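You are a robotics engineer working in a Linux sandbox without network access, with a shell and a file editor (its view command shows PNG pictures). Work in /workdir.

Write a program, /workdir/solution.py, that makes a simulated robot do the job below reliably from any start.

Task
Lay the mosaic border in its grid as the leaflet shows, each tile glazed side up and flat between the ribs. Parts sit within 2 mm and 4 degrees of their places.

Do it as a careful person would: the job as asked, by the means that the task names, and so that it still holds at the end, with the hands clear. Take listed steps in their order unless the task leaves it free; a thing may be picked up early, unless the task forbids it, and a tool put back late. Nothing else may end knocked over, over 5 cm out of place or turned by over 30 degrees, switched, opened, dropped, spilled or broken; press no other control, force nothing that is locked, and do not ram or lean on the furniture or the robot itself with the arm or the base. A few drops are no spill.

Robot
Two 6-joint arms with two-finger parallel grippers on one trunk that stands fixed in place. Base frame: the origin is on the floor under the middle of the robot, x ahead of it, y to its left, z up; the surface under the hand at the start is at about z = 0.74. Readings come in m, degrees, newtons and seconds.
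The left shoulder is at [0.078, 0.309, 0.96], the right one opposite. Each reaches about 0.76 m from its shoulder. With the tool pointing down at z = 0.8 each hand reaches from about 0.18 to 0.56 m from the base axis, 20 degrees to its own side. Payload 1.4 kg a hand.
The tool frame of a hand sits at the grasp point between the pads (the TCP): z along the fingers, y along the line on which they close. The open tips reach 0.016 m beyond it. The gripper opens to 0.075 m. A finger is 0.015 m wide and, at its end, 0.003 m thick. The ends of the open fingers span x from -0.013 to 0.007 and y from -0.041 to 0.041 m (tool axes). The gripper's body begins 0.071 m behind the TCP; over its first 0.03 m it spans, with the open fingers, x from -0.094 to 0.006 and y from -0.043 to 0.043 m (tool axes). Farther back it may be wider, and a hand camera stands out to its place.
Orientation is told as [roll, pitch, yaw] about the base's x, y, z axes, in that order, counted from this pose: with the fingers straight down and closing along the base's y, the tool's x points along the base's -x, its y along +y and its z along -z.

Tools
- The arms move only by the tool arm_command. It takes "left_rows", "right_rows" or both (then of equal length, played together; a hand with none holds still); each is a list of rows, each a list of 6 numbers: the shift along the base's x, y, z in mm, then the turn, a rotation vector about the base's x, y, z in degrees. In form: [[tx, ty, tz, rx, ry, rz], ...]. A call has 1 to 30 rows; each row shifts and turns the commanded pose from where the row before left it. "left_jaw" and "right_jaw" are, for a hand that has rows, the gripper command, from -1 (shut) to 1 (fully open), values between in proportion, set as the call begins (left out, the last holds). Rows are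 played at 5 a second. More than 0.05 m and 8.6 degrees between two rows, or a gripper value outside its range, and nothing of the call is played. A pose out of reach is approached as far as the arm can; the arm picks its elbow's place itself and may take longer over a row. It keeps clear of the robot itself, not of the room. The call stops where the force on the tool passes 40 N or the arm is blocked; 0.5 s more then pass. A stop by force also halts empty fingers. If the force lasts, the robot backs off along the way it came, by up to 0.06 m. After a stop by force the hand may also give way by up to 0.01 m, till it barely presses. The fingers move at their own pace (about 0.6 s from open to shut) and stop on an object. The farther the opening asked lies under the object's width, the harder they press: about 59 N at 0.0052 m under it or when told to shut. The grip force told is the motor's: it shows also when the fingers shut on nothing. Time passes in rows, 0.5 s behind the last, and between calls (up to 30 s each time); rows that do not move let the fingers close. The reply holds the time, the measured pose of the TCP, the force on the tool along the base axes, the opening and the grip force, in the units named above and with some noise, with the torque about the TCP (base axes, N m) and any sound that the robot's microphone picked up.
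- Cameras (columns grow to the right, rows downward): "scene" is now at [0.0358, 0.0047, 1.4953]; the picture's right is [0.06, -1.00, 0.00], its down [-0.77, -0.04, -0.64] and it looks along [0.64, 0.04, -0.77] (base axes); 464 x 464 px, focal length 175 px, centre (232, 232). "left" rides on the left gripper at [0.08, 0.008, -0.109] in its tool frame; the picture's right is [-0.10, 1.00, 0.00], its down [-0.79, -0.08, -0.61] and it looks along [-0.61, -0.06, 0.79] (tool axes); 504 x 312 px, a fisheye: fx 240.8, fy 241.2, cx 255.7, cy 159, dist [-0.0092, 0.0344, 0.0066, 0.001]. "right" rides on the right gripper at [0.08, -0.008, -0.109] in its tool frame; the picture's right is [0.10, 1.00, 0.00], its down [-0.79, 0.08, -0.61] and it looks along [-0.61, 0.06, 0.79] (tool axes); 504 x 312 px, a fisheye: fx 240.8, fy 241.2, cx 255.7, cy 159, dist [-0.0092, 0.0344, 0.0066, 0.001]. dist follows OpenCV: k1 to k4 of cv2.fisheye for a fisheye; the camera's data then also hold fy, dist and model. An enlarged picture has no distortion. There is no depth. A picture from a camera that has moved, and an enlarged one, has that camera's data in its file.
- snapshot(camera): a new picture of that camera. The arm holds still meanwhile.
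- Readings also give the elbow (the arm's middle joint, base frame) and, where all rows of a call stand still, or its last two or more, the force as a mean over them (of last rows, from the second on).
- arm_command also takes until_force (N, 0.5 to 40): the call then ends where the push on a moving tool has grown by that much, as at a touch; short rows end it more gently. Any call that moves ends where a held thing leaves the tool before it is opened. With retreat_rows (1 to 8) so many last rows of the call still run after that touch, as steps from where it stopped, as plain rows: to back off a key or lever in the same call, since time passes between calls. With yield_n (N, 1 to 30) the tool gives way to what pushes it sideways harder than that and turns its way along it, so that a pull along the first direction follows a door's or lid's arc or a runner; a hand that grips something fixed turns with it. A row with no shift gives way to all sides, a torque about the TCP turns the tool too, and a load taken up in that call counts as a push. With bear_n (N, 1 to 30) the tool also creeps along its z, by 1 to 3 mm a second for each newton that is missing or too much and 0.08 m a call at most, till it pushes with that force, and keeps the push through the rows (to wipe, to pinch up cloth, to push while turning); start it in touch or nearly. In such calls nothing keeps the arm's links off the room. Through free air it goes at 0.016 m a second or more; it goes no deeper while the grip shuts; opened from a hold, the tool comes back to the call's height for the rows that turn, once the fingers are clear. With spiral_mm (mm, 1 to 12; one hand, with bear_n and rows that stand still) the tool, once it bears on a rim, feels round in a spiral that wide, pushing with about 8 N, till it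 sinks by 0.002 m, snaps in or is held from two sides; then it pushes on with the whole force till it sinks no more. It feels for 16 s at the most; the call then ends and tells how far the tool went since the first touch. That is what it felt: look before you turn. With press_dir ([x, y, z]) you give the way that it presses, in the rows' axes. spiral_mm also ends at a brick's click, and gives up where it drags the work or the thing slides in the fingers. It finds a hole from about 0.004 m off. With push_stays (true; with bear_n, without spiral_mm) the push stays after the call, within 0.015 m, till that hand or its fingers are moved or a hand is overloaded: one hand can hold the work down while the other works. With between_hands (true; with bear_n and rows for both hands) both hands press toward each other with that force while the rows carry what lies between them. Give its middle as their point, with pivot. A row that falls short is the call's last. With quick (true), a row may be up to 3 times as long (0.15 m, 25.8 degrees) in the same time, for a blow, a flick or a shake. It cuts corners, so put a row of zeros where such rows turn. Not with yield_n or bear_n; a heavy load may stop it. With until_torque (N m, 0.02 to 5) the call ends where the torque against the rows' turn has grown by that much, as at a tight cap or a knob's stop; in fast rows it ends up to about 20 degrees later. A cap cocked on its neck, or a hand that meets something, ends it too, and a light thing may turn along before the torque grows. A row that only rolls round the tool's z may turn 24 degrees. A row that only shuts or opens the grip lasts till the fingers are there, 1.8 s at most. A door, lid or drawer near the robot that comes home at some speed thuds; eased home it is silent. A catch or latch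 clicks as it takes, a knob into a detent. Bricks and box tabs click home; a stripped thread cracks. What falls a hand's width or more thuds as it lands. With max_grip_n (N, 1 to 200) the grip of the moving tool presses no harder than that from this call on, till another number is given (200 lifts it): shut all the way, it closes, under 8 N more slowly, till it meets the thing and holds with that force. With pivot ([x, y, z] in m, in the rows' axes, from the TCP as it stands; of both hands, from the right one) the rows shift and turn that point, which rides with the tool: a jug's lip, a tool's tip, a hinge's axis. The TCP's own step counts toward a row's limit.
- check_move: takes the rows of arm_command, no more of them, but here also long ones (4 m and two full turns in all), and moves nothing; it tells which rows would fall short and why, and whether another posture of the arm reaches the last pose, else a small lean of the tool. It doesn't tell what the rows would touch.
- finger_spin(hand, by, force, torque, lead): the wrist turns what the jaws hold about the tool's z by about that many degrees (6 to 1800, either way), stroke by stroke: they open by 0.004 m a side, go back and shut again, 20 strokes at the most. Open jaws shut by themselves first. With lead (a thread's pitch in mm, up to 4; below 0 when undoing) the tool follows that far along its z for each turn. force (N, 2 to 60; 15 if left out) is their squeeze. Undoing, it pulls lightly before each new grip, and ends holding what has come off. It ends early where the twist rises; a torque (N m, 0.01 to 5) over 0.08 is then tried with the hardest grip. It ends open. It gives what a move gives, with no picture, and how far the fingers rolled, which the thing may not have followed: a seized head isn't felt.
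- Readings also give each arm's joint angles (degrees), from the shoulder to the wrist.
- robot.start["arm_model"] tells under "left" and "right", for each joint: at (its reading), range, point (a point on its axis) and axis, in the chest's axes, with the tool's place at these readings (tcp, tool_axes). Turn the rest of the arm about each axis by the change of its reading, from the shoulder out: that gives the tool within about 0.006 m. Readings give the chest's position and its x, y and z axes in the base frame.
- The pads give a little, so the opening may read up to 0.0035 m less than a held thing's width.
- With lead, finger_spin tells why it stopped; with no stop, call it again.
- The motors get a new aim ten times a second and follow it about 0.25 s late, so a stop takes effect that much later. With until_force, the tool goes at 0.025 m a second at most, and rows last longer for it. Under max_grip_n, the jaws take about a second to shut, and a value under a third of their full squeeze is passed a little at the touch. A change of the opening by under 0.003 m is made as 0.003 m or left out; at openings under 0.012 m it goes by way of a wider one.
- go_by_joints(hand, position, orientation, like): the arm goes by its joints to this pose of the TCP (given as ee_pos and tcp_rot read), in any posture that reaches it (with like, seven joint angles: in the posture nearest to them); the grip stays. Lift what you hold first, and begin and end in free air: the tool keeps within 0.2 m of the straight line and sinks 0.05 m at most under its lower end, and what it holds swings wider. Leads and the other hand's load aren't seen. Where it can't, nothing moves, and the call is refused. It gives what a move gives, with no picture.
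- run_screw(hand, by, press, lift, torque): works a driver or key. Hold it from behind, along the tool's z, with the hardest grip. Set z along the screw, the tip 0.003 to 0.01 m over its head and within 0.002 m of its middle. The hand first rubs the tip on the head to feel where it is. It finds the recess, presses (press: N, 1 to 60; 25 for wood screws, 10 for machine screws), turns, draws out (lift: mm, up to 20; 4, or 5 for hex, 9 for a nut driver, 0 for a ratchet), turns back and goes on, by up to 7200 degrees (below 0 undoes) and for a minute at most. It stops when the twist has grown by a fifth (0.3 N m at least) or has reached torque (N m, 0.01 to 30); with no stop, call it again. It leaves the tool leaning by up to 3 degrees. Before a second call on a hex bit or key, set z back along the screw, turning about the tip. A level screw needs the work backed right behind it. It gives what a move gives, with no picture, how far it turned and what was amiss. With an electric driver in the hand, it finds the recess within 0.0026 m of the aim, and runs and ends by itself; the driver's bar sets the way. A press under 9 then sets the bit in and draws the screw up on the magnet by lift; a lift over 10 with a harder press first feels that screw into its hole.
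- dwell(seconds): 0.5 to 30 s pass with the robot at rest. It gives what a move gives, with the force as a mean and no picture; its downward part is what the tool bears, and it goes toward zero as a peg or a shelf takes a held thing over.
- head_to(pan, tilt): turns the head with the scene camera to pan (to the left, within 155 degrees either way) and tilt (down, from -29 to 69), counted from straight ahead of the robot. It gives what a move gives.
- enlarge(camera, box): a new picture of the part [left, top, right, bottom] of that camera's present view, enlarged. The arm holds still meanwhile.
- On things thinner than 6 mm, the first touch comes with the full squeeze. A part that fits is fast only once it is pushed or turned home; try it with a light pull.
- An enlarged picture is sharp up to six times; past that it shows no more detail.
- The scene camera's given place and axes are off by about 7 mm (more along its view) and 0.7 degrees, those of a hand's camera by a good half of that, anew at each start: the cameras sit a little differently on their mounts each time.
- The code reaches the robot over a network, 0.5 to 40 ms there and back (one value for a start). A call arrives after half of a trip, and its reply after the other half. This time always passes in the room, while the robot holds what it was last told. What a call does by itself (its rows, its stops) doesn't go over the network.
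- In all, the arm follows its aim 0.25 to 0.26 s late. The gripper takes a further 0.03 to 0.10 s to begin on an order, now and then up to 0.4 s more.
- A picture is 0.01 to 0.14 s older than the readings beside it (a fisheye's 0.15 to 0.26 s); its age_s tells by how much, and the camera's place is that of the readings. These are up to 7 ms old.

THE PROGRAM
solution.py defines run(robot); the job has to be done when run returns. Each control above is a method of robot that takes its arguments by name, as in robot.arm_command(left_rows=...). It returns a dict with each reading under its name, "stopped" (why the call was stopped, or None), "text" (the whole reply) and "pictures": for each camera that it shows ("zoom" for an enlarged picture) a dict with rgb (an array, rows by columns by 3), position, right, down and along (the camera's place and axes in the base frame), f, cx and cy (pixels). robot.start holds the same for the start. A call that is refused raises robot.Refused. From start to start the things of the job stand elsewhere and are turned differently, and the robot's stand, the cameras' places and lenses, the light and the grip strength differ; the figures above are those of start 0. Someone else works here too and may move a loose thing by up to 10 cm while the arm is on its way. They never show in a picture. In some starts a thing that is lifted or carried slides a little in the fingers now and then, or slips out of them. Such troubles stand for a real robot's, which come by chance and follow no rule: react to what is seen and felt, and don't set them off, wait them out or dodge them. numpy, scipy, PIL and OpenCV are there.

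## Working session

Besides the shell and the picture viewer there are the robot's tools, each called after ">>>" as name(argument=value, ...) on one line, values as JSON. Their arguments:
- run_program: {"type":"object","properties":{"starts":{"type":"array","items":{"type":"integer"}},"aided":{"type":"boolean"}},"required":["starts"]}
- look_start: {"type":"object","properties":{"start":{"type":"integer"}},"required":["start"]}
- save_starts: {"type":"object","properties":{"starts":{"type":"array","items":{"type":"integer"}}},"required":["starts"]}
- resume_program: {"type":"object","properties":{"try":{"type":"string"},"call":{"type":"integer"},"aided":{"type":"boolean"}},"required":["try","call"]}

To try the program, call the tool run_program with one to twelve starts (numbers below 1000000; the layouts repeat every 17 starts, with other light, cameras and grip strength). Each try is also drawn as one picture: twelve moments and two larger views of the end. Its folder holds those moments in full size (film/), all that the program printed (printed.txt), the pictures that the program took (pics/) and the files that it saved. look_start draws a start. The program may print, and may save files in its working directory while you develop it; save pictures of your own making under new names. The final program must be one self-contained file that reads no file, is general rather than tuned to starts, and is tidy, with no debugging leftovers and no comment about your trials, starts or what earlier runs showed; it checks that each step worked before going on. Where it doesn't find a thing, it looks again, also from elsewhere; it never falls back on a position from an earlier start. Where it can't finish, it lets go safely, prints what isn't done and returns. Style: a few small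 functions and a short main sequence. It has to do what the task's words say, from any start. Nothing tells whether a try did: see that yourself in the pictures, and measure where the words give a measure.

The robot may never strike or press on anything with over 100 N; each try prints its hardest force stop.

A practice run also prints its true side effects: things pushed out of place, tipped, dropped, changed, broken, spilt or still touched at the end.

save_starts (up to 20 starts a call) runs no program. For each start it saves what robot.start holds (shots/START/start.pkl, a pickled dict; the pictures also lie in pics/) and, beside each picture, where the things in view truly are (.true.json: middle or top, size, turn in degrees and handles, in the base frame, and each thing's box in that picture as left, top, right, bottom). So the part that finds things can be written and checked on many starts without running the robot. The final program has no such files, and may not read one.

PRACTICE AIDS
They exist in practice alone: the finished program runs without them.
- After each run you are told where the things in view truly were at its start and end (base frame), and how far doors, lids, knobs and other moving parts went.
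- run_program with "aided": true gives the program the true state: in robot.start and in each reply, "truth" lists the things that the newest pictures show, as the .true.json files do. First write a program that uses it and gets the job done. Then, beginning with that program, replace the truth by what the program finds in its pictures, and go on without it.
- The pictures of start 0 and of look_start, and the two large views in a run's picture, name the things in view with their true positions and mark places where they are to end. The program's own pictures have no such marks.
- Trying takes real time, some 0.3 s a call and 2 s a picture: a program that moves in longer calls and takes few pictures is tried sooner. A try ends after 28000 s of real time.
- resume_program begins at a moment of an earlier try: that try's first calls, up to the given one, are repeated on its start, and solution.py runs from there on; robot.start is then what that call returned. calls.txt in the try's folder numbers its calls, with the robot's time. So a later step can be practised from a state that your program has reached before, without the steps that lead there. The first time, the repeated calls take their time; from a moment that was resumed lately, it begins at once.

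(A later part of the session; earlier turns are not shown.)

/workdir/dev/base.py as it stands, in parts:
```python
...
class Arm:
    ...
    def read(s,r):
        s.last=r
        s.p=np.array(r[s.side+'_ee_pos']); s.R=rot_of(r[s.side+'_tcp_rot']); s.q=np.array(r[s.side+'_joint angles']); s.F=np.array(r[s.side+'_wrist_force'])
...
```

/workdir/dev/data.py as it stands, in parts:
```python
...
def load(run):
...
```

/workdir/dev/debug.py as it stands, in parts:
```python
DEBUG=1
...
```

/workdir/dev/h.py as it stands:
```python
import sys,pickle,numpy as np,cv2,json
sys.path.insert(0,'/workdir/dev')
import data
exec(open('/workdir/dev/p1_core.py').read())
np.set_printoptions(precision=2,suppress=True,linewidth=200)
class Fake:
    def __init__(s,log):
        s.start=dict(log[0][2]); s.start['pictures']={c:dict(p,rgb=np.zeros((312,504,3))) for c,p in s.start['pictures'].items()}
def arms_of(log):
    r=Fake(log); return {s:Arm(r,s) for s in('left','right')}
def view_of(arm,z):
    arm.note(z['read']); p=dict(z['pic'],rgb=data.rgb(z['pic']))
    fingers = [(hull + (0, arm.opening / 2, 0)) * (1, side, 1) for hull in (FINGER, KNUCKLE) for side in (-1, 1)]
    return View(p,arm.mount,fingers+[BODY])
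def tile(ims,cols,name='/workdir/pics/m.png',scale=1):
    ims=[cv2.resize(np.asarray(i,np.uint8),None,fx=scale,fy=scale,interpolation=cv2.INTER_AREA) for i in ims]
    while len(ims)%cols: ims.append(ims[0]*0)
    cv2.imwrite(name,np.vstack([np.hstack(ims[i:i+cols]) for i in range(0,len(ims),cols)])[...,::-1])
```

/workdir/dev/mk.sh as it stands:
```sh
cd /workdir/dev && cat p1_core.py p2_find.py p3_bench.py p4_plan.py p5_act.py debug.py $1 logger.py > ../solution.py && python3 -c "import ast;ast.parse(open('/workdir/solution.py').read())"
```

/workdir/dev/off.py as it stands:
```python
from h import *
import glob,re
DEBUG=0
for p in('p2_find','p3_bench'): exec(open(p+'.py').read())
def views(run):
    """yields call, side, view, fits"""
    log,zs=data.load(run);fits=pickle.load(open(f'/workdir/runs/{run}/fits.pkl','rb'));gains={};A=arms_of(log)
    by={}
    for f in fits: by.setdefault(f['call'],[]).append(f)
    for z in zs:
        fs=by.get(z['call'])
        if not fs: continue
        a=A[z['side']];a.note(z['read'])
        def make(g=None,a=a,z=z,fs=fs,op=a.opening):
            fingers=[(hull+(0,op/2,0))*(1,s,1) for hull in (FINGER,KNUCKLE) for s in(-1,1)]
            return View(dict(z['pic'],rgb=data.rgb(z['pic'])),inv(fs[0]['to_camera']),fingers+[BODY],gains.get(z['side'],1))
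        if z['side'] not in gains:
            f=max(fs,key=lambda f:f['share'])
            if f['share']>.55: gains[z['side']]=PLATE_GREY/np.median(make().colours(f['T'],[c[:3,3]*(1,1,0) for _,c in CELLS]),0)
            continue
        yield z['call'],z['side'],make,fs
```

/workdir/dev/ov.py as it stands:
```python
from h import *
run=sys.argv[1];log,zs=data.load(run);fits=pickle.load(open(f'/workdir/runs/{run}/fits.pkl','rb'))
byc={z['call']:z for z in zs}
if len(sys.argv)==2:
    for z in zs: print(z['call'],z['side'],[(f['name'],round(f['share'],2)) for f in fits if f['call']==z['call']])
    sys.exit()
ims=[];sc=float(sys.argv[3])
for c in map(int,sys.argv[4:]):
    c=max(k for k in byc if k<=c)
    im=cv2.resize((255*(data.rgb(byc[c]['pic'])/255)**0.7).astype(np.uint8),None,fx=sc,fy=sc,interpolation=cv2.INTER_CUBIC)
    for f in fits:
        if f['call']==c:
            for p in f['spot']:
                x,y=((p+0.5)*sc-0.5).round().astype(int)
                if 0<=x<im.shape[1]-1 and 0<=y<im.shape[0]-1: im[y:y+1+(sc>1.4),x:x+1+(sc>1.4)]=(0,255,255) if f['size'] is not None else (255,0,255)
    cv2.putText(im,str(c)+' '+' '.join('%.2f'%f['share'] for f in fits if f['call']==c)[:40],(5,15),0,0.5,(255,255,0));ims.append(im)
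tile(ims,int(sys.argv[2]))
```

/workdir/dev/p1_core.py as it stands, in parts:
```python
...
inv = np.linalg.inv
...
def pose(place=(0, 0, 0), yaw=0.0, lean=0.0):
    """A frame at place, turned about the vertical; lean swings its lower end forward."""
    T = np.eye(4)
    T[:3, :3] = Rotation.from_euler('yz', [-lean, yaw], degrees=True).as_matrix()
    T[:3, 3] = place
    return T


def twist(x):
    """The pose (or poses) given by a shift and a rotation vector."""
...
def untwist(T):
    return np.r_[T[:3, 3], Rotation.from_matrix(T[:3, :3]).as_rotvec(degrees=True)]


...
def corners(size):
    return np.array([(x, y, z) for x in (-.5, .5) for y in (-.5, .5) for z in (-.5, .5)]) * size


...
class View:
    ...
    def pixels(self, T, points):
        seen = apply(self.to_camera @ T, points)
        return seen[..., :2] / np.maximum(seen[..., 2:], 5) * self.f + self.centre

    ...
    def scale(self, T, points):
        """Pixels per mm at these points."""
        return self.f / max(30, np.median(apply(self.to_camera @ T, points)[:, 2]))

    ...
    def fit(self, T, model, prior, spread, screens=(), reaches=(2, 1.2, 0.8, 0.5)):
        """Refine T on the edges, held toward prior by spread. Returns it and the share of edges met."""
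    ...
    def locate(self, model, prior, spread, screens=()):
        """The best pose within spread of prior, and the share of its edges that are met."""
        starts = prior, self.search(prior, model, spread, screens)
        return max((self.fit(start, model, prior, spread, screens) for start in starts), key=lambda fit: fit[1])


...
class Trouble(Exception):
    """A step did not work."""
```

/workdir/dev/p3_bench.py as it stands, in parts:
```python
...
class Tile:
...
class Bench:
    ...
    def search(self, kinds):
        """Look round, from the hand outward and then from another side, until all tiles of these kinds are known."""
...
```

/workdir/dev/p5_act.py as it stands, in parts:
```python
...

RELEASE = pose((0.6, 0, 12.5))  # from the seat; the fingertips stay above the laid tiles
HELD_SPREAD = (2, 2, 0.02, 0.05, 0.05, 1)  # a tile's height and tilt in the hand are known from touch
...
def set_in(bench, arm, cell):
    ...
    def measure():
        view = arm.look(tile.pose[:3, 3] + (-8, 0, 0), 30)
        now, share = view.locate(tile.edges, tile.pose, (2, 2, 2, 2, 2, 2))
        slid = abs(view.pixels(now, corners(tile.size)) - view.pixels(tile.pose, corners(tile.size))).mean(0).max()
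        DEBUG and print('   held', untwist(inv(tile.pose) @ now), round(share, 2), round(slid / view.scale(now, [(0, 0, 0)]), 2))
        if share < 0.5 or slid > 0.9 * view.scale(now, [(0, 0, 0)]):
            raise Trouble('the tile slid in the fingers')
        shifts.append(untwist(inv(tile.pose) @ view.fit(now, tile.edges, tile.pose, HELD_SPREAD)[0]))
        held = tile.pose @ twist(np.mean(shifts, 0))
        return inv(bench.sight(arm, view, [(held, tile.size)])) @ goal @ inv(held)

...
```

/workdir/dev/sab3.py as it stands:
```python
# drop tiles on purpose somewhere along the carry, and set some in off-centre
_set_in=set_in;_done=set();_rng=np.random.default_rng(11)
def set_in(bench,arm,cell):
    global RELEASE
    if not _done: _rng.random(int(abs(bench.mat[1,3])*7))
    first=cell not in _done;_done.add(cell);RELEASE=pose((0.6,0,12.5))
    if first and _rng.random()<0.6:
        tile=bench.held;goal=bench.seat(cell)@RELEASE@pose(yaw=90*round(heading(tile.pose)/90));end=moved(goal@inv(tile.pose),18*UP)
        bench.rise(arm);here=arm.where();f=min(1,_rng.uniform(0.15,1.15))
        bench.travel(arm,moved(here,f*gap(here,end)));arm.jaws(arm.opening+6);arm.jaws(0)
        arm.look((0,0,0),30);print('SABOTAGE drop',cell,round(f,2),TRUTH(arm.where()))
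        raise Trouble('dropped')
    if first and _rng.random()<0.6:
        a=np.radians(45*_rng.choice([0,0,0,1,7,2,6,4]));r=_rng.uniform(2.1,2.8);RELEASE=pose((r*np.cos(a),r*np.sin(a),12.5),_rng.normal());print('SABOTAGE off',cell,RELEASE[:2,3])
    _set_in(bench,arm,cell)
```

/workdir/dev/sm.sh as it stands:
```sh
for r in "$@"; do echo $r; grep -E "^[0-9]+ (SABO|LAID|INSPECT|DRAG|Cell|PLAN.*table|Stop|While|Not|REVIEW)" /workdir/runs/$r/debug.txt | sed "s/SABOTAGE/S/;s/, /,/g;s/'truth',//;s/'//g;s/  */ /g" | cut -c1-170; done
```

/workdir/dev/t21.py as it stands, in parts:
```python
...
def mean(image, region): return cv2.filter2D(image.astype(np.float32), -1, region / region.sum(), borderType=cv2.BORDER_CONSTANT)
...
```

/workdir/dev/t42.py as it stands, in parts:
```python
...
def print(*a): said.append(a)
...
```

```bash
cd /workdir/dev && cat > t74.py <<'E'
from off import *
import sys
out=[];sim=[];HS=(2,2,.02,.05,.05,1);rng=np.random.default_rng(0)
for d in sorted(glob.glob(sys.argv[1])):
    run=d.split('/')[-1];txt=open(d+'/debug.txt').read()
    for call,side,make,fs in views(run):
        if not re.search(rf"^{call} +held ",txt,re.M): continue
        f=fs[0];t=Tile(('narrow' if f['size'][1]<30 else 'square',''),None);v=make();P=f['prior'];c=corners(t.size);sc=v.scale(P,[(0,0,0)])
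        def test(P):
            T,s=v.locate(t.edges,P,HS);return s,abs(v.pixels(T,c)-v.pixels(P,c)).mean(0).max()/sc
        out.append((int(run[:3]),int(run[-3:]),call,t.kind[0]=='narrow',*test(P)))
        if rng.random()<.3:
            e=np.array([rng.uniform(-5,5),0,rng.uniform(-3,3),0,rng.uniform(-10,10),0])*(rng.random(6)<.6)
            if e.any(): sim.append((t.kind[0]=='narrow',*e[[0,2,4]],*test(P@twist(e))))
pickle.dump((out,sim),open(sys.argv[2],'wb'))
E
(python3 t74.py '/workdir/runs/02[68]_start*' /tmp/v_a.pkl & python3 t74.py '/workdir/runs/029_start*' /tmp/v_c.pkl;  wait); python3 - <<'E'
import pickle,numpy as np
np.set_printoptions(precision=2,suppress=True,linewidth=200)
D=[pickle.load(open(f'/tmp/v_{k}.pkl','rb')) for k in 'ac'];o=np.array(D[0][0]+D[1][0],float);s=np.array(D[0][1]+D[1][1],float);print(len(o),len(s))
print(np.percentile(o[:,4:],[1,50,95,99],axis=0))
k=(o[:,5]>.62)|(o[:,4]<.68);print(o[k][np.argsort(o[k][:,5])])
k=(s[:,5]<.75)&(s[:,4]>.62);print('undetected',k.sum());u=s[k];print(u[np.argsort(-abs(u[:,1]))][:25]);print(u[np.argsort(-abs(u[:,3]))][:10])
E
```

```text
1201 333
[[0.71 0.05]
 [0.87 0.22]
 [0.96 0.47]
 [1.   0.6 ]]
[[ 26.   201.   563.     0.     0.64   0.21]
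 [ 29.   307.   152.     1.     0.68   0.34]
 [ 26.   206.   530.     0.     0.68   0.34]
 [ 29.   311.   169.     0.     0.86   0.62]
 [ 29.   303.   402.     1.     0.77   0.65]
 [ 29.   302.   145.     1.     0.72   0.67]
 [ 28.   303.   498.     1.     0.76   0.72]
 [ 28.   303.   496.     1.     0.76   0.79]
 [ 28.   303.   185.     0.     0.83   0.87]
 [ 29.   307.   174.     0.     0.59   0.89]
 [ 28.   305.   312.     0.     0.74   1.73]
 [ 28.   303.   396.     0.     0.79   1.74]
 [ 26.   206.   431.     0.     0.7    2.11]]
undetected 55
[[ 0.   -4.61  2.   -0.    0.62  0.36]
 [ 0.   -4.5   0.86 -5.99  0.71  0.3 ]
 [ 0.   -3.76  0.   -4.58  0.7   0.36]
 [ 1.   -3.37  2.3   0.    0.65  0.34]
 [ 1.    2.81 -2.55 -9.38  0.68  0.12]
 [ 0.   -2.58  2.33 -0.    0.74  0.06]
 [ 1.   -2.58  2.33 -0.    0.7   0.7 ]
 [ 1.   -2.2   2.08 -1.49  0.69  0.72]
 [ 0.   -2.09  0.   -4.5   0.72  0.68]
 [ 1.   -1.92 -0.17 -4.71  0.63  0.71]
 [ 0.    1.27 -0.   -2.36  0.7   0.25]
 [ 0.   -1.08  0.   -1.22  0.88  0.64]
 [ 0.    0.9  -0.88 -0.    0.83  0.48]
 [ 0.    0.9  -0.88 -0.    0.88  0.28]
 [ 0.    0.79 -1.82  0.    0.74  0.38]
 [ 1.   -0.65  2.53 -8.18  0.65  0.47]
 [ 0.    0.51  0.    0.    0.81  0.19]
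 [ 1.    0.51  0.    0.    0.93  0.14]
 [ 0.    0.45 -0.47 -0.    0.86  0.25]
 [ 1.    0.21  2.44  4.06  0.75  0.29]
 [ 0.   -0.15 -0.55 -0.    0.87  0.63]
 [ 0.   -0.15 -0.55 -0.    0.87  0.64]
 [ 0.   -0.09  0.    0.    0.88  0.31]
 [ 1.   -0.09  0.    0.    0.77  0.33]
 [ 0.   -0.08 -0.   -1.88  0.69  0.75]]
[[ 1.    2.81 -2.55 -9.38  0.68  0.12]
 [ 0.    0.   -2.35 -9.03  0.74  0.69]
 [ 1.   -0.65  2.53 -8.18  0.65  0.47]
 [ 1.    0.   -1.03 -6.49  0.63  0.52]
 [ 0.   -4.5   0.86 -5.99  0.71  0.3 ]
 [ 0.    0.   -2.1  -5.38  0.69  0.22]
 [ 0.   -0.   -1.98 -5.24  0.75  0.27]
 [ 1.   -1.92 -0.17 -4.71  0.63  0.71]
 [ 0.   -3.76  0.   -4.58  0.7   0.36]
 [ 0.   -2.09  0.   -4.5   0.72  0.68]]
```

```bash
cd /workdir/dev && python3 - <<'E'
s=open('p5_act.py').read()
old=s[s.index("        now, share = view.locate(tile.edges, tile.pose, (2, 2, 2, 2, 2, 2))"):s.index("        held = tile.pose @ twist(np.mean(shifts, 0))")]
new='''        flat, share = view.fit(tile.pose, tile.edges, tile.pose, HELD_SPREAD)
        free, better = view.locate(tile.edges, tile.pose, (2, 2, 2, 2, 2, 2))
        now = free if better > share + 0.1 else flat
        slid = abs(view.pixels(now, corners(tile.size)) - view.pixels(tile.pose, corners(tile.size))).mean(0).max()
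        DEBUG and print('   held', untwist(inv(tile.pose) @ now), round(share, 2), round(slid / view.scale(now, [(0, 0, 0)]), 2))
        if share < 0.5 or slid > 0.85 * view.scale(now, [(0, 0, 0)]):
            raise Trouble('the tile slid in the fingers')
        shifts.append(untwist(inv(tile.pose) @ flat))
'''
s=s.replace(old,new).replace("RELEASE = pose((0.6, 0, 12.5))","RELEASE = pose((0.8, 0, 12.5))")
open('p5_act.py','w').write(s)
E
sed -i 's/pose((0.6,0,12.5))/pose((0.8,0,12.5))/' sab3.py; bash mk.sh sab3.py
```

```text
(no output)
```

>>> run_program(starts=[312,313,314,315], aided=true)

```text
start 312: the program ran to its end; ended at 1377 s after 848 calls; force stops 0; side effects: none; picture: runs/030_start312/film.png
truly, at the start (base frame, m): mosaic grid middle [0.46, 0.03, 0.756], turned -90.0 degrees; square mosaic tile middle [0.505, -0.192, 0.754], turned -89.0 degrees; narrow mosaic tile middle [0.421, 0.334, 0.754], turned -92.0 degrees; square mosaic tile middle [0.589, -0.274, 0.754], turned -91.0 degrees; narrow mosaic tile middle [0.496, 0.235, 0.754], turned -169.0 degrees; square mosaic tile middle [0.587, -0.07, 0.754], turned -87.0 degrees; narrow mosaic tile middle [0.421, -0.274, 0.754], turned -87.0 degrees; square mosaic tile middle [0.505, -0.274, 0.754], turned -91.0 degrees; narrow mosaic tile middle [0.589, 0.252, 0.754], turned -90.0 degrees; square mosaic tile middle [0.493, 0.351, 0.754], turned 109.0 degrees; square mosaic tile middle [0.574, 0.131, 0.754], turned 0.0 degrees; narrow mosaic tile middle [0.41, -0.202, 0.754], turned 6.0 degrees; square mosaic tile middle [0.421, 0.252, 0.754], turned -92.0 degrees; narrow mosaic tile middle [0.587, 0.03, 0.754], turned -87.0 degrees; square mosaic tile middle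 [0.589, 0.334, 0.754], turned -93.0 degrees; square mosaic tile middle [0.589, -0.192, 0.754], turned -89.0 degrees
truly, at the end (base frame, m): mosaic grid middle [0.46, 0.03, 0.756], turned -90.0 degrees; square mosaic tile middle [0.438, 0.03, 0.764], turned -90.0 degrees; narrow mosaic tile middle [0.489, 0.12, 0.764], turned -90.0 degrees; square mosaic tile middle [0.438, 0.157, 0.764], turned -90.0 degrees; narrow mosaic tile middle [0.489, 0.043, 0.764], turned -91.0 degrees; square mosaic tile middle [0.489, 0.004, 0.764], turned -90.0 degrees; narrow mosaic tile middle [0.489, -0.034, 0.764], turned -90.0 degrees; square mosaic tile middle [0.489, -0.072, 0.764], turned -180.0 degrees; narrow mosaic tile middle [0.489, -0.11, 0.764], turned -90.0 degrees; square mosaic tile middle [0.488, 0.081, 0.764], turned 90.0 degrees; square mosaic tile middle [0.437, 0.106, 0.764], turned 0.0 degrees; narrow mosaic tile middle [0.438, 0.069, 0.764], turned 90.0 degrees; square mosaic tile middle [0.488, 0.158, 0.764], turned -90.0 degrees; narrow mosaic tile middle [0.438, -0.009, 0.764], turned -90.0 degrees; square mosaic tile middle [0.438, -0.047, 0.764], turned -90.0 degrees; square mosaic tile middle [0.438, -0.098, 0.764], turned -90.0 degrees
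LEAFLET True
TILES 14 Counter({('narrow', 'red'): 1})
The border is laid.

start 313: the program ran to its end; ended at 4462 s after 2116 calls; force stops 0; side effects: none; picture: runs/030_start313/film.png
truly, at the start (base frame, m): mosaic grid middle [0.459, -0.015, 0.756], turned -92.0 degrees; square mosaic tile middle [0.495, -0.239, 0.754], turned -91.0 degrees; narrow mosaic tile middle [0.432, 0.29, 0.754], turned -94.0 degrees; square mosaic tile middle [0.576, -0.324, 0.754], turned -93.0 degrees; narrow mosaic tile middle [0.513, 0.205, 0.754], turned -88.0 degrees; square mosaic tile middle [0.582, -0.1, 0.754], turned -122.0 degrees; narrow mosaic tile middle [0.408, -0.318, 0.754], turned -89.0 degrees; square mosaic tile middle [0.492, -0.321, 0.754], turned -93.0 degrees; narrow mosaic tile middle [0.596, 0.202, 0.754], turned -92.0 degrees; square mosaic tile middle [0.516, 0.287, 0.754], turned -91.0 degrees; square mosaic tile middle [0.59, 0.08, 0.754], turned -96.0 degrees; narrow mosaic tile middle [0.412, -0.236, 0.754], turned -92.0 degrees; square mosaic tile middle [0.429, 0.208, 0.754], turned -94.0 degrees; narrow mosaic tile middle [0.586, -0.02, 0.754], turned -89.0 degrees; square mosaic tile middle [0.612, 0.266, 0.754], turned -177.0 degrees; square mosaic tile middle [0.579, -0.242, 0.754], turned -91.0 degrees
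truly, at the end (base frame, m): mosaic grid middle [0.459, -0.015, 0.756], turned -92.0 degrees; square mosaic tile middle [0.495, -0.239, 0.754], turned -91.0 degrees; narrow mosaic tile middle [0.489, 0.074, 0.772], turned -2.0 degrees; square mosaic tile middle [0.576, -0.324, 0.754], turned -93.0 degrees; narrow mosaic tile middle [0.512, 0.205, 0.754], turned -88.0 degrees; square mosaic tile middle [0.582, -0.1, 0.754], turned -122.0 degrees; narrow mosaic tile middle [0.408, -0.318, 0.754], turned -89.0 degrees; square mosaic tile middle [0.492, -0.321, 0.754], turned -93.0 degrees; narrow mosaic tile middle [0.596, 0.202, 0.754], turned -92.0 degrees; square mosaic tile middle [0.516, 0.287, 0.754], turned -91.0 degrees; square mosaic tile middle [0.59, 0.08, 0.754], turned -96.0 degrees; narrow mosaic tile middle [0.341, 0.069, 0.745], turned -87.0 degrees; square mosaic tile middle [0.492, 0.111, 0.764], turned -93.0 degrees; narrow mosaic tile middle [0.586, -0.02, 0.754], turned -89.0 degrees; square mosaic tile middle [0.612, 0.266, 0.754], turned -177.0 degrees; square mosaic tile middle [0.579, -0.242, 0.754], turned -91.0 degrees
LEAFLET True
TILES 15 Counter()
Stopped: cell 2 could not be filled
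Not done: cells [2, 3, 4, 5, 6, 7, 8, 9, 10, 11, 12, 13, 14, 15], counted from the back left.

start 314: the program ran to its end; ended at 1615 s after 997 calls; force stops 0; side effects: none; picture: runs/030_start314/film.png
truly, at the start (base frame, m): mosaic grid middle [0.46, -0.07, 0.756], turned -90.0 degrees; square mosaic tile middle [0.505, -0.292, 0.754], turned -89.0 degrees; narrow mosaic tile middle [0.41, 0.25, 0.754], turned 18.0 degrees; square mosaic tile middle [0.606, -0.361, 0.754], turned 67.0 degrees; narrow mosaic tile middle [0.505, 0.152, 0.754], turned -86.0 degrees; square mosaic tile middle [0.587, -0.17, 0.754], turned -87.0 degrees; narrow mosaic tile middle [0.421, -0.374, 0.754], turned -87.0 degrees; square mosaic tile middle [0.505, -0.374, 0.754], turned -91.0 degrees; narrow mosaic tile middle [0.589, 0.152, 0.754], turned -90.0 degrees; square mosaic tile middle [0.505, 0.234, 0.754], turned -89.0 degrees; square mosaic tile middle [0.587, 0.03, 0.754], turned -94.0 degrees; narrow mosaic tile middle [0.421, -0.292, 0.754], turned -90.0 degrees; square mosaic tile middle [0.421, 0.152, 0.754], turned -92.0 degrees; narrow mosaic tile middle [0.587, -0.07, 0.754], turned -87.0 degrees; square mosaic tile middle [0.589, 0.234, 0.754], turned -93.0 degrees; square mosaic tile middle [0.589, -0.292, 0.754], turned -89.0 degrees
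truly, at the end (base frame, m): mosaic grid middle [0.46, -0.07, 0.756], turned -90.0 degrees; square mosaic tile middle [0.438, -0.07, 0.764], turned -90.0 degrees; narrow mosaic tile middle [0.489, 0.02, 0.764], turned 90.0 degrees; square mosaic tile middle [0.438, 0.057, 0.764], turned 90.0 degrees; narrow mosaic tile middle [0.489, -0.058, 0.764], turned -90.0 degrees; square mosaic tile middle [0.489, -0.096, 0.764], turned -90.0 degrees; narrow mosaic tile middle [0.489, -0.134, 0.764], turned -90.0 degrees; square mosaic tile middle [0.488, -0.172, 0.764], turned -90.0 degrees; narrow mosaic tile middle [0.489, -0.21, 0.764], turned -90.0 degrees; square mosaic tile middle [0.489, -0.019, 0.764], turned 180.0 degrees; square mosaic tile middle [0.438, 0.006, 0.764], turned -90.0 degrees; narrow mosaic tile middle [0.438, -0.031, 0.764], turned -90.0 degrees; square mosaic tile middle [0.488, 0.058, 0.764], turned -90.0 degrees; narrow mosaic tile middle [0.438, -0.109, 0.764], turned -90.0 degrees; square mosaic tile middle [0.438, -0.146, 0.764], turned 180.0 degrees; square mosaic tile middle [0.437, -0.198, 0.764], turned -90.0 degrees
LEAFLET True
TILES 14 Counter({('square', 'green'): 1})
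The border is laid.

start 315: the program ran to its end; ended at 2241 s after 1270 calls; force stops 0; side effects: none; picture: runs/030_start315/film.png
truly, at the start (base frame, m): mosaic grid middle [0.46, 0.08, 0.756], turned -90.0 degrees; square mosaic tile middle [0.505, -0.142, 0.754], turned -89.0 degrees; narrow mosaic tile middle [0.421, 0.384, 0.754], turned -92.0 degrees; square mosaic tile middle [0.589, -0.224, 0.754], turned -91.0 degrees; narrow mosaic tile middle [0.517, 0.312, 0.754], turned 86.0 degrees; square mosaic tile middle [0.587, -0.02, 0.754], turned -87.0 degrees; narrow mosaic tile middle [0.421, -0.224, 0.754], turned -87.0 degrees; square mosaic tile middle [0.505, -0.224, 0.754], turned -91.0 degrees; narrow mosaic tile middle [0.589, 0.302, 0.754], turned -90.0 degrees; square mosaic tile middle [0.505, 0.384, 0.754], turned -89.0 degrees; square mosaic tile middle [0.587, 0.18, 0.754], turned -94.0 degrees; narrow mosaic tile middle [0.421, -0.16, 0.754], turned -143.0 degrees; square mosaic tile middle [0.421, 0.302, 0.754], turned -92.0 degrees; narrow mosaic tile middle [0.587, 0.08, 0.754], turned -87.0 degrees; square mosaic tile middle [0.606, 0.393, 0.754], turned 155.0 degrees; square mosaic tile middle [0.605, -0.144, 0.754], turned -47.0 degrees
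truly, at the end (base frame, m): mosaic grid middle [0.46, 0.08, 0.756], turned -90.0 degrees; square mosaic tile middle [0.438, 0.08, 0.764], turned -90.0 degrees; narrow mosaic tile middle [0.489, 0.169, 0.764], turned -90.0 degrees; square mosaic tile middle [0.489, 0.131, 0.764], turned -90.0 degrees; narrow mosaic tile middle [0.489, 0.093, 0.764], turned 90.0 degrees; square mosaic tile middle [0.438, 0.004, 0.764], turned -90.0 degrees; narrow mosaic tile middle [0.489, 0.016, 0.764], turned -91.0 degrees; square mosaic tile middle [0.489, -0.022, 0.764], turned -180.0 degrees; narrow mosaic tile middle [0.489, -0.061, 0.764], turned -90.0 degrees; square mosaic tile middle [0.437, 0.208, 0.764], turned -90.0 degrees; square mosaic tile middle [0.438, 0.156, 0.764], turned -180.0 degrees; narrow mosaic tile middle [0.438, 0.118, 0.764], turned -90.0 degrees; square mosaic tile middle [0.488, 0.207, 0.764], turned -90.0 degrees; narrow mosaic tile middle [0.438, 0.042, 0.764], turned -90.0 degrees; square mosaic tile middle [0.488, 0.055, 0.764], turned -180.0 degrees; square mosaic tile middle [0.438, -0.047, 0.764], turned -90.0 degrees
LEAFLET True
TILES 14 Counter({('narrow', 'black'): 1})
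The border is laid.
```

```bash
cd /workdir/dev && bash sm.sh 030_start313 | head -70; for r in 312 314 315; do bash sm.sh 030_start$r | grep -vE "LAID [0-9]+ \(0,0\)|PLAN" | cut -c1-140; done
```

```text
030_start313
66 S drop 0 0.44 ([0.456,0.169,0.76],-84.0,13)
66 Cell 1: dropped
74 INSPECT (square,yellow) [471.41 153.1 761.08 -12.09 -11.2 -86.54] [0.86] 0.94 True ([0.456,0.169,0.76],-84.0,13)
74 PLAN 0 (square,yellow) table left [465.42 152.29 759.24 -14.77 -5.33 3.68] -2.0
110 LAID 0 (0,0) 0.94 0.68 ([0.492,0.111,0.764],-93.0,0)
126 S drop 1 1 ([0.487,0.076,0.773],-9.0,90)
126 Cell 2: dropped
134 INSPECT (narrow,red) [503.03 53.89 773.59 0.15 3.16 -5.49] [0.72] 0.45 True ([0.487,0.076,0.773],-9.0,90)
138 INSPECT (narrow,red) [497.28 54.35 774.87 -2.96 -12.98 -4.31] [0.65] 0.44 True ([0.487,0.076,0.773],-9.0,90)
142 INSPECT (narrow,red) [495.59 55.88 773.39 12.09 3.68 -6.3 ] [0.66] 0.41 True ([0.487,0.076,0.773],-9.0,90)
146 INSPECT (narrow,red) [496.94 54.78 770.98 17.45 -3.82 -13.31] [0.55] 0.43 True ([0.487,0.076,0.773],-9.0,90)
156 INSPECT (narrow,red) [497.64 55.01 772.85 13.55 -3.07 -5.08] [0.58] 0.42 True ([0.487,0.076,0.773],-9.0,90)
162 INSPECT (narrow,red) [497.91 56.63 773.6 0.05 13.26 -7.22] [0.65] 0.45 True ([0.487,0.076,0.773],-9.0,90)
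174 INSPECT (narrow,red) [497.32 55.02 772.04 13.4 1.42 -5.78] [0.57] 0.41 True ([0.487,0.076,0.773],-9.0,90)
182 INSPECT (narrow,red) [497.54 55.57 771.03 17.47 -1.6 -10.62] [0.55] 0.42 True ([0.487,0.076,0.773],-9.0,90)
260 INSPECT (narrow,red) [498.05 55.34 772.12 16.05 -4.65 -12.59] [0.63] 0.43 True ([0.487,0.076,0.773],-9.0,90)
266 INSPECT (narrow,red) [496.97 55.57 774.03 6.1 -14.43 173.18] [0.71] 0.43 True ([0.487,0.076,0.773],-9.0,90)
270 INSPECT (narrow,red) [495.15 53.86 772.96 11.84 3.03 -6.27] [0.61] 0.42 True ([0.487,0.076,0.773],-9.0,90)
308 INSPECT (narrow,red) [497.25 54.73 771.65 14.65 -3.66 -7.96] [0.52] 0.42 True ([0.487,0.076,0.773],-9.0,90)
363 PLAN 1 (narrow,red) table right [ 398.68 -249.31 749.12 -0.2 -5. -4.68] -5.0
396 Cell 2: the tile slid in the fingers
410 INSPECT (narrow,red) [341.57 52.3 754.49 0.42 -2.05 22.11] [0.22] 0.0 True ([0.334,0.064,0.745],-86.0,0)
414 INSPECT (narrow,red) [340.41 51.2 754.34 0.06 -2.35 22.68] [0.21] 0.0 True ([0.334,0.064,0.745],-86.0,0)
418 INSPECT (narrow,red) [338.45 52.16 755.64 2.15 -5.99 20.45] [0.23] 0.0 True ([0.334,0.064,0.745],-86.0,0)
422 INSPECT (narrow,red) [341.97 51.59 752.87 2.02 -2.32 22.71] [0.23] 0.0 True ([0.334,0.064,0.745],-86.0,0)
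432 INSPECT (narrow,red) [342.36 50.82 755.87 1.91 -3.44 26.18] [0.26] 0.0 True ([0.334,0.064,0.745],-86.0,0)
437 INSPECT (narrow,red) [338.4 54.11 754.47 5.08 -2.93 23.52] [0.24] 0.0 True ([0.334,0.064,0.745],-86.0,0)
445 INSPECT (narrow,red) [497.97 55.08 771.68 15.16 -4.78 -13.05] [0.59] 0.42 True ([0.488,0.076,0.773],-9.0,90)
449 INSPECT (narrow,red) [496.43 53.88 773.91 9.67 4.55 -6.5 ] [0.69] 0.42 True ([0.488,0.076,0.773],-9.0,90)
457 INSPECT (narrow,red) [497.29 54.82 770.9 17.58 1.09 -5.66] [0.55] 0.39 True ([0.488,0.076,0.773],-9.0,90)
475 INSPECT (narrow,red) [499.26 53.33 774.52 2.06 -15.52 -4.19] [0.79] 0.43 True ([0.488,0.076,0.773],-9.0,90)
478 LAID 1 (0,0) 0.08 0.25 ([0.488,0.076,0.773],-9.0,90)
478 PLAN 1 (narrow,red) table left [492.18 53.99 770.49 2.25 -10.1 -4.08] -2.0
485 Cell 2: a tile is not where it was
493 INSPECT (narrow,red) [502.37 52.7 767.13 -0.11 4.62 -5.64] [0.59] 0.41 True ([0.488,0.076,0.773],-9.0,90)
497 INSPECT (narrow,red) [496.39 53.79 772.85 0.1 -4.22 -5.22] [0.71] 0.43 True ([0.488,0.076,0.773],-9.0,90)
501 INSPECT (narrow,red) [500.15 52.41 770.01 11.55 13.12 -12.91] [0.64] 0.46 True ([0.488,0.076,0.773],-9.0,90)
505 INSPECT (narrow,red) [340.47 49.44 753.6 -0.27 -2.35 25.78] [0.26] 0.0 True ([0.334,0.064,0.745],-86.0,0)
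509 INSPECT (narrow,red) [502.44 54.29 771.16 18.15 3.24 -12.99] [0.59] 0.44 True ([0.488,0.076,0.773],-9.0,90)
515 INSPECT (narrow,red) [497.58 53.98 770.45 18.67 1.54 -13.25] [0.61] 0.43 True ([0.488,0.076,0.773],-9.0,90)
537 INSPECT (narrow,red) [339.39 51.43 754.75 1.47 -4.23 23.39] [0.21] 0.0 True ([0.334,0.064,0.745],-86.0,0)
571 INSPECT (narrow,red) [338.7 52.74 754.86 0.44 -0.68 35.46] [0.22] 0.0 True ([0.334,0.064,0.745],-86.0,0)
575 INSPECT (narrow,red) [339.93 54.24 754.81 2.22 -2.35 22.05] [0.32] 0.0 True ([0.334,0.064,0.745],-86.0,0)
582 INSPECT (narrow,red) [339.91 54.39 756.36 0.77 -5.11 23.03] [0.29] 0.0 True ([0.334,0.064,0.745],-86.0,0)
615 INSPECT (narrow,red) [497.94 56.16 771.28 0.64 -25.58 165.03] [0.68] 0.41 True ([0.488,0.076,0.773],-9.0,90)
619 INSPECT (narrow,red) [498.05 55.6 771.16 14.97 -3.25 -12.7 ] [0.68] 0.42 True ([0.488,0.076,0.773],-9.0,90)
623 INSPECT (narrow,red) [498.36 55.76 771.53 16.19 -2.59 -13.43] [0.68] 0.42 True ([0.488,0.076,0.773],-9.0,90)
627 INSPECT (narrow,red) [343.41 50.82 752.21 1.11 0.2 23.48] [0.2] 0.0 True ([0.334,0.064,0.745],-86.0,0)
645 INSPECT (narrow,red) [498.43 54.46 772.05 17. 0.78 -5.78] [0.55] 0.39 True ([0.488,0.076,0.773],-9.0,90)
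651 INSPECT (narrow,red) [342.34 52.34 753.91 0.53 -2.46 21.73] [0.23] 0.0 True ([0.334,0.064,0.745],-86.0,0)
657 INSPECT (narrow,red) [497.51 53.23 771.9 13.54 -1.92 -5.26] [0.57] 0.4 True ([0.488,0.076,0.773],-9.0,90)
686 INSPECT (narrow,red) [343.3 52.4 755.24 3.37 -3.49 19.85] [0.32] 0.0 True ([0.334,0.064,0.745],-86.0,0)
742 Cell 2: the tile slid in the fingers
757 INSPECT (narrow,red) [344.73 53.77 754.01 4.84 -5.7 21.85] [0.22] 0.0 True ([0.339,0.064,0.745],-86.0,0)
761 INSPECT (narrow,red) [343.85 49.75 754.35 2.52 -5. 21.15] [0.25] 0.0 True ([0.339,0.064,0.745],-86.0,0)
765 INSPECT (narrow,red) [343.83 51.53 754.57 2.88 -5.06 21.82] [0.28] 0.0 True ([0.339,0.064,0.745],-86.0,0)
769 INSPECT (narrow,red) [346.8 49.95 753.47 -0.25 -0.61 21.5 ] [0.28] 0.0 True ([0.339,0.064,0.745],-86.0,0)
778 INSPECT (narrow,red) [345.57 53.36 756.33 4.07 -1.42 19.88] [0.28] 0.0 True ([0.339,0.064,0.745],-86.0,0)
783 INSPECT (narrow,red) [345.26 59.15 755. 3.13 -2.35 30.54] [0.14] 0.0 True ([0.339,0.064,0.745],-86.0,0)
791 INSPECT (narrow,red) [498.97 55.33 770.76 1.95 -28.03 164.69] [0.55] 0.44 True ([0.488,0.076,0.773],-9.0,90)
795 INSPECT (narrow,red) [505.24 51.59 770.96 0.43 -0.54 -8.42] [0.6] 0.45 True ([0.488,0.076,0.773],-9.0,90)
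803 INSPECT (narrow,red) [497.32 54.85 772.55 15.16 2.99 -5.77] [0.59] 0.43 True ([0.488,0.076,0.773],-9.0,90)
821 INSPECT (narrow,red) [496.72 53.21 772.45 0.58 -8.7 -4.61] [0.83] 0.43 True ([0.488,0.076,0.773],-9.0,90)
821 PLAN 1 (narrow,red) table left [490.2 53.76 770.45 0.53 -10.03 -4.62] -1.0
832 Cell 2: the fingers missed a tile
846 INSPECT (narrow,red) [346.42 50.2 753.91 0.63 -2.36 23.45] [0.24] 0.0 True ([0.339,0.064,0.745],-86.0,0)
848 INSPECT (narrow,red) [499.26 52.3 770.97 16.98 -1.49 -8.23] [0.49] 0.42 True ([0.488,0.074,0.773],-2.0,90)
852 INSPECT (narrow,red) [498.06 53.48 770.87 17.8 -0.7 -8.42] [0.59] 0.44 True ([0.488,0.074,0.773],-2.0,90)
862 INSPECT (narrow,red) [499.55 53.22 770.64 27. 0.73 -6.44] [0.61] 0.43 True ([0.488,0.074,0.773],-2.0,90)
030_start312
53 INSPECT (narrow,red) [ 440.33 -211.73 751.3 -0.9 1.03 -78.49] [0.93] 0.92 False ([0.41,-0.202,0.754],6.0,0)
64 S off 0 [1.97 1.97]
76 LAID 0 (1,-1) 0.19 0.39 ([0.486,0.161,0.768],-100.0,7)
76 Cell 1: a tile is not in its cell
83 INSPECT (square,yellow) [487.14 156.9 767.77 3.46 6.59 -5.7 ] [0.9] 0.98 True ([0.486,0.161,0.768],-100.0,7)
133 S drop 1 0.18 ([0.432,0.296,0.754],-92.0,0)
133 Cell 2: dropped
141 INSPECT (narrow,red) [422.91 288.05 753.31 0.42 0.89 2.51] [1.0] 0.97 False ([0.432,0.296,0.754],-92.0,0)
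181 S drop 2 0.95 ([0.489,0.082,0.766],88.0,6)
181 Cell 3: dropped
189 INSPECT (square,green) [494.92 75.43 768.35 3.71 -2.2 91.51] [0.83] 0.91 True ([0.489,0.082,0.766],88.0,6)
192 LAID 2 (0,1) 0.3 0.87 ([0.489,0.082,0.766],88.0,6)
303 S drop 5 0.79 ([0.474,-0.079,0.767],-89.0,8)
303 Cell 6: dropped
311 INSPECT (narrow,yellow) [495.1 -85.36 770.85 -0.93 10.18 5.66] [0.94] 0.96 True ([0.474,-0.079,0.767],-89.0,8)
361 S drop 6 0.9 ([0.489,-0.087,0.767],-89.0,8)
361 Cell 7: dropped
369 INSPECT (square,black) [512.51 -92.07 765.7 -7.52 -0.45 5.57] [0.8] 0.88 True ([0.489,-0.087,0.767],-89.0,8)
444 S drop 7 0.3 ([0.386,0.022,0.758],-90.0,38)
444 Cell 8: dropped
452 INSPECT (narrow,green) [397.86 11.34 766.06 3.06 -42.09 4.45] [1.0] 0.8 True ([0.386,0.022,0.758],-90.0,38)
558 S off 9 [2.65 0. ]
572 LAID 9 (1,0) 0.46 0.96 ([0.439,0.106,0.766],-1.0,6)
585 DRAG [-3.99 -0.32 -0. ] [-3.57 -1.34 -1.24] [ -4.36 -0.7 -11.48]
606 S drop 10 0.21 ([0.417,-0.144,0.762],28.0,19)
606 Cell 11: dropped
614 INSPECT (narrow,red) [ 443.04 -154.22 763.33 17.1 15.32 -54.26] [0.94] 0.89 True ([0.417,-0.144,0.762],28.0,19)
674 S drop 11 0.96 ([0.438,0.026,0.766],-90.0,6)
674 Cell 12: dropped
682 INSPECT (square,yellow) [451.41 17.35 770.38 -0.51 -0.66 94.59] [0.84] 0.97 True ([0.438,0.026,0.766],-90.0,6)
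685 LAID 11 (0,-1) 0.21 0.9 ([0.438,0.026,0.766],-90.0,6)
696 Cell 12: the fingers missed a tile
704 INSPECT (square,yellow) [448.67 20.52 766.65 0.33 -0.08 -85.45] [0.99] 0.97 True ([0.438,0.03,0.764],-90.0,0)
764 Cell 14: stopped in row 6 (left hand): the held thing left the tool; the commanded pose is now the measured one
772 INSPECT (square,red) [575.74 337.32 750.8 0.41 1.18 1.11] [0.95] 0.94 False ([0.588,0.332,0.754],-94.0,0)
809 S off 14 [ 1.67 -1.67]
823 LAID 14 (0,-1) 0.35 0.86 ([0.438,-0.099,0.766],-89.0,6)
834 DRAG [-0.32 3.99 -0. ] [-0.29 2.48 -2.11] [ -0.37 2.24 -11.67]
030_start314
80 INSPECT (square,green) [ 601.05 -364.58 753.56 -0.05 0.25 66.42] [0.95] 0.56 False ([0.606,-0.361,0.754],67.0,0)
90 S off 0 [2.13 0. ]
153 S drop 2 0.94 ([0.488,-0.006,0.77],-90.0,16)
153 Cell 3: dropped
161 INSPECT (square,green) [484.34 -7.11 771.07 14.91 1.35 -0.39] [0.89] 0.89 True ([0.488,-0.006,0.77],-90.0,16)
237 S off 3 [1.97 1.97]
257 LAID 3 (0,1) 0.2 0.85 ([0.489,-0.057,0.766],-93.0,12)
267 DRAG [-0.02 -4. -0. ] [ 0.49 -2.33 -1.52] [ 0.29 -3.22 -10.88]
290 S drop 4 0.68 ([0.529,-0.118,0.763],-90.0,23)
290 Cell 5: dropped
298 INSPECT (square,red) [ 525.26 -120.29 762.38 -0.01 23.58 -0.34] [0.9] 0.98 True ([0.529,-0.118,0.763],-90.0,23)
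357 S drop 5 0.84 ([0.48,-0.171,0.767],-90.0,7)
357 Cell 6: dropped
365 INSPECT (narrow,yellow) [ 473.34 -174.09 769.07 -0.86 4.78 -0.04] [0.94] 0.9 True ([0.48,-0.171,0.767],-90.0,7)
415 S off 6 [-0. -2.75]
433 LAID 6 (0,-1) 0.21 0.94 ([0.488,-0.175,0.766],-90.0,6)
445 DRAG [ 0.02 4. -0. ] [-0.53 5.94 -1.69] [ -0.88 5.93 -11.14]
485 S off 7 [0. 2.67]
505 LAID 7 (0,1) 0.24 0.9 ([0.489,-0.21,0.766],-88.0,12)
521 DRAG [-0.02 -4. -0. ] [ 0.19 -4.52 0.04] [ -0.9 -4.34 -12.42]
539 S off 8 [2.32 0. ]
543 Cell 9: the tile slid in the fingers
641 S off 10 [-2.17 0. ]
659 LAID 10 (-1,0) 0.52 0.94 ([0.435,-0.032,0.766],-90.0,6)
674 DRAG [ 4. -0.02 -0. ] [ 3.79 -2.64 -0.33] [ 3.62 -3.4 -9.23]
745 S drop 12 0.26 ([0.355,-0.08,0.745],-89.0,0)
745 Cell 13: dropped
753 INSPECT (narrow,black) [350.23 -81.17 745.54 0.25 0.33 0.4 ] [1.0,1.0] 0.78 False ([0.355,-0.08,0.745],-89.0,0)
819 S drop 13 0.63 ([0.376,-0.074,0.755],-90.0,27)
819 Cell 14: dropped
829 INSPECT (square,red) [371.99 -74.56 755.02 -1.94 -27.92 -0.63] [0.99,0.99] 0.63 True ([0.376,-0.074,0.755],-90.0,27)
857 Cell 14: stopped in row 6 (right hand): the held thing left the tool; the commanded pose is now the measured one
865 INSPECT (square,red) [327.95 16.32 746.64 0.26 -0.75 -47.22] [1.0,1.0] 0.9 False ([0.334,0.016,0.745],-137.0,0)
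879 Cell 14: the tile slid in the fingers
938 S drop 14 0.77 ([0.466,-0.241,0.764],-100.0,28)
938 Cell 15: dropped
946 INSPECT (square,yellow) [ 460.11 -244.16 767.16 24.51 3.68 -11.13] [0.8] 0.94 True ([0.466,-0.241,0.764],-100.0,28)
030_start315
107 INSPECT (narrow,black) [586.82 70.55 753.96 0.17 -0.08 0.43] [0.97] 0.76 False ([0.587,0.08,0.754],-87.0,0)
151 S drop 1 0.26 ([0.438,0.324,0.754],-92.0,0)
151 Cell 2: dropped
159 INSPECT (narrow,red) [447.23 322.75 755.01 -0.21 1.34 -4.69] [0.98] 0.94 False ([0.438,0.324,0.754],-92.0,0)
199 S drop 2 0.63 ([0.488,0.208,0.764],-90.0,0)
199 Cell 3: dropped
207 INSPECT (square,green) [499.28 246.48 765.25 -27.48 1.07 -3.2 ] [0.56] 0.84 True ([0.493,0.25,0.765],-91.0,29)
211 INSPECT (square,green) [498.49 244.77 766.28 -27.97 1.46 -3.56] [0.57] 0.85 True ([0.493,0.25,0.765],-91.0,29)
215 INSPECT (square,green) [498.58 244.88 766.31 -27.86 1.47 -3.6 ] [0.54] 0.81 True ([0.493,0.25,0.765],-91.0,29)
221 INSPECT (square,green) [499.05 245.47 765.18 -27.35 3.01 -3.06] [0.67] 0.82 True ([0.493,0.25,0.765],-91.0,29)
225 INSPECT (square,green) [498.8 244.48 766.1 -27.87 1.36 -3.66] [0.55] 0.85 True ([0.493,0.25,0.765],-91.0,29)
229 INSPECT (square,green) [498.72 245.82 765.99 -20.79 22.74 84.62] [0.54] 0.82 True ([0.493,0.25,0.765],-91.0,29)
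313 INSPECT (square,green) [497.65 246.58 768.5 -28.98 -0.03 -3.79] [0.58] 0.8 True ([0.493,0.25,0.765],-91.0,29)
317 INSPECT (square,green) [498.23 245.72 766.75 -27.96 1.58 -3.5 ] [0.56] 0.82 True ([0.493,0.25,0.765],-91.0,29)
321 INSPECT (square,green) [497.03 245.44 768.64 -29.14 0.23 -3.77] [0.59] 0.8 True ([0.493,0.25,0.765],-91.0,29)
325 INSPECT (square,green) [497.5 245.85 768.08 -28.89 -0.02 -3.87] [0.61] 0.81 True ([0.493,0.25,0.765],-91.0,29)
329 INSPECT (square,green) [499.12 244.55 765.21 -20.41 22.37 84.57] [0.58] 0.83 True ([0.493,0.25,0.765],-91.0,29)
335 INSPECT (square,green) [497.4 245.93 768.86 -29.13 -0. -3.75] [0.58] 0.8 True ([0.493,0.25,0.765],-91.0,29)
339 INSPECT (square,green) [498.18 244.7 766.48 -27.87 1.61 -3.48] [0.54] 0.82 True ([0.493,0.25,0.765],-91.0,29)
343 INSPECT (square,green) [498.56 244.42 766.44 -27.81 1.38 -3.55] [0.54] 0.82 True ([0.493,0.25,0.765],-91.0,29)
365 INSPECT (square,green) [498.23 244.9 766.28 -27.82 1.4 -3.51] [0.57] 0.83 True ([0.493,0.25,0.765],-91.0,29)
369 INSPECT (square,green) [499.33 244.72 765.24 -27.62 1.37 -3.6 ] [0.57] 0.85 True ([0.493,0.25,0.765],-91.0,29)
485 S drop 3 0.77 ([0.5,0.145,0.774],87.0,0)
485 Cell 4: dropped
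493 INSPECT (narrow,brown) [501.8 141.25 775.45 0.07 2.43 -6.68] [0.92] 0.9 True ([0.5,0.145,0.774],87.0,0)
495 INSPECT (square,green) [498.46 244.73 766.25 -27.8 1.26 -3.11] [0.55] 0.84 True ([0.493,0.25,0.764],-90.0,28)
499 INSPECT (square,green) [499.11 245.42 765.24 -27.34 0.97 -2.99] [0.55] 0.85 True ([0.493,0.25,0.764],-90.0,28)
505 INSPECT (square,green) [499.03 245.1 765.17 -27.06 1.05 -2.91] [0.55] 0.86 True ([0.493,0.25,0.764],-90.0,28)
513 INSPECT (square,green) [498.98 245.73 765.67 -27.44 1.27 -3.03] [0.57] 0.83 True ([0.493,0.25,0.764],-90.0,28)
517 INSPECT (square,green) [498.32 245.9 766.56 -27.81 1.74 -3.16] [0.57] 0.84 True ([0.493,0.25,0.764],-90.0,28)
525 INSPECT (square,green) [498.72 245.73 766.51 -20.73 22.51 85.12] [0.57] 0.83 True ([0.493,0.25,0.764],-90.0,28)
558 INSPECT (square,green) [497.14 247.03 768.71 -18.08 22.42 85.74] [0.82] 0.83 True ([0.493,0.25,0.764],-90.0,28)
638 S drop 4 1 ([0.488,0.055,0.764],-180.0,0)
638 Cell 5: dropped
646 INSPECT (square,red) [483.94 50.27 768.19 0.34 4.18 -2.62] [0.88] 0.95 True ([0.488,0.055,0.764],-180.0,0)
665 S drop 5 0.26 ([0.421,-0.16,0.754],-143.0,0)
665 Cell 6: dropped
673 INSPECT (narrow,yellow) [ 429.87 -145.57 758.29 -7.18 13.01 -6.32] [0.91] 0.89 True ([0.443,-0.145,0.76],-93.0,15)
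735 S drop 6 1 ([0.494,-0.021,0.766],-89.0,6)
735 Cell 7: dropped
743 INSPECT (square,black) [486.49 -27.6 766.61 0.08 -3.82 -1.51] [0.82] 0.94 True ([0.494,-0.021,0.766],-89.0,6)
746 LAID 6 (1,0) 0.21 0.9 ([0.494,-0.021,0.766],-89.0,6)
835 S drop 7 0.43 ([0.383,0.01,0.757],-90.0,33)
835 Cell 8: dropped
843 INSPECT (narrow,green) [371.36 9.65 765.12 4.67 -16.47 2.21] [0.91] 0.84 True ([0.383,0.01,0.757],-90.0,33)
902 S off 8 [2.13 0. ]
937 S drop 9 0.33 ([0.536,0.17,0.764],-93.0,27)
937 Cell 10: dropped
945 INSPECT (square,brown) [539.67 163.13 763.5 1.61 27.17 -6.3 ] [0.9] 0.9 True ([0.536,0.17,0.764],-93.0,27)
1166 S drop 13 0.29 ([0.374,0.0,0.755],-90.0,25)
1166 Cell 14: dropped
1174 INSPECT (square,red) [367.24 1.69 757.74 -20.47 -18.99 85.59] [0.98] 0.8 True ([0.374,0.0,0.755],-90.0,25)
1243 S off 14 [-0. -2.32]
```

```bash
cd /workdir/dev && python3 ov.py 030_start315 2 1 207 221 558 365
```

```text
(no output)
```

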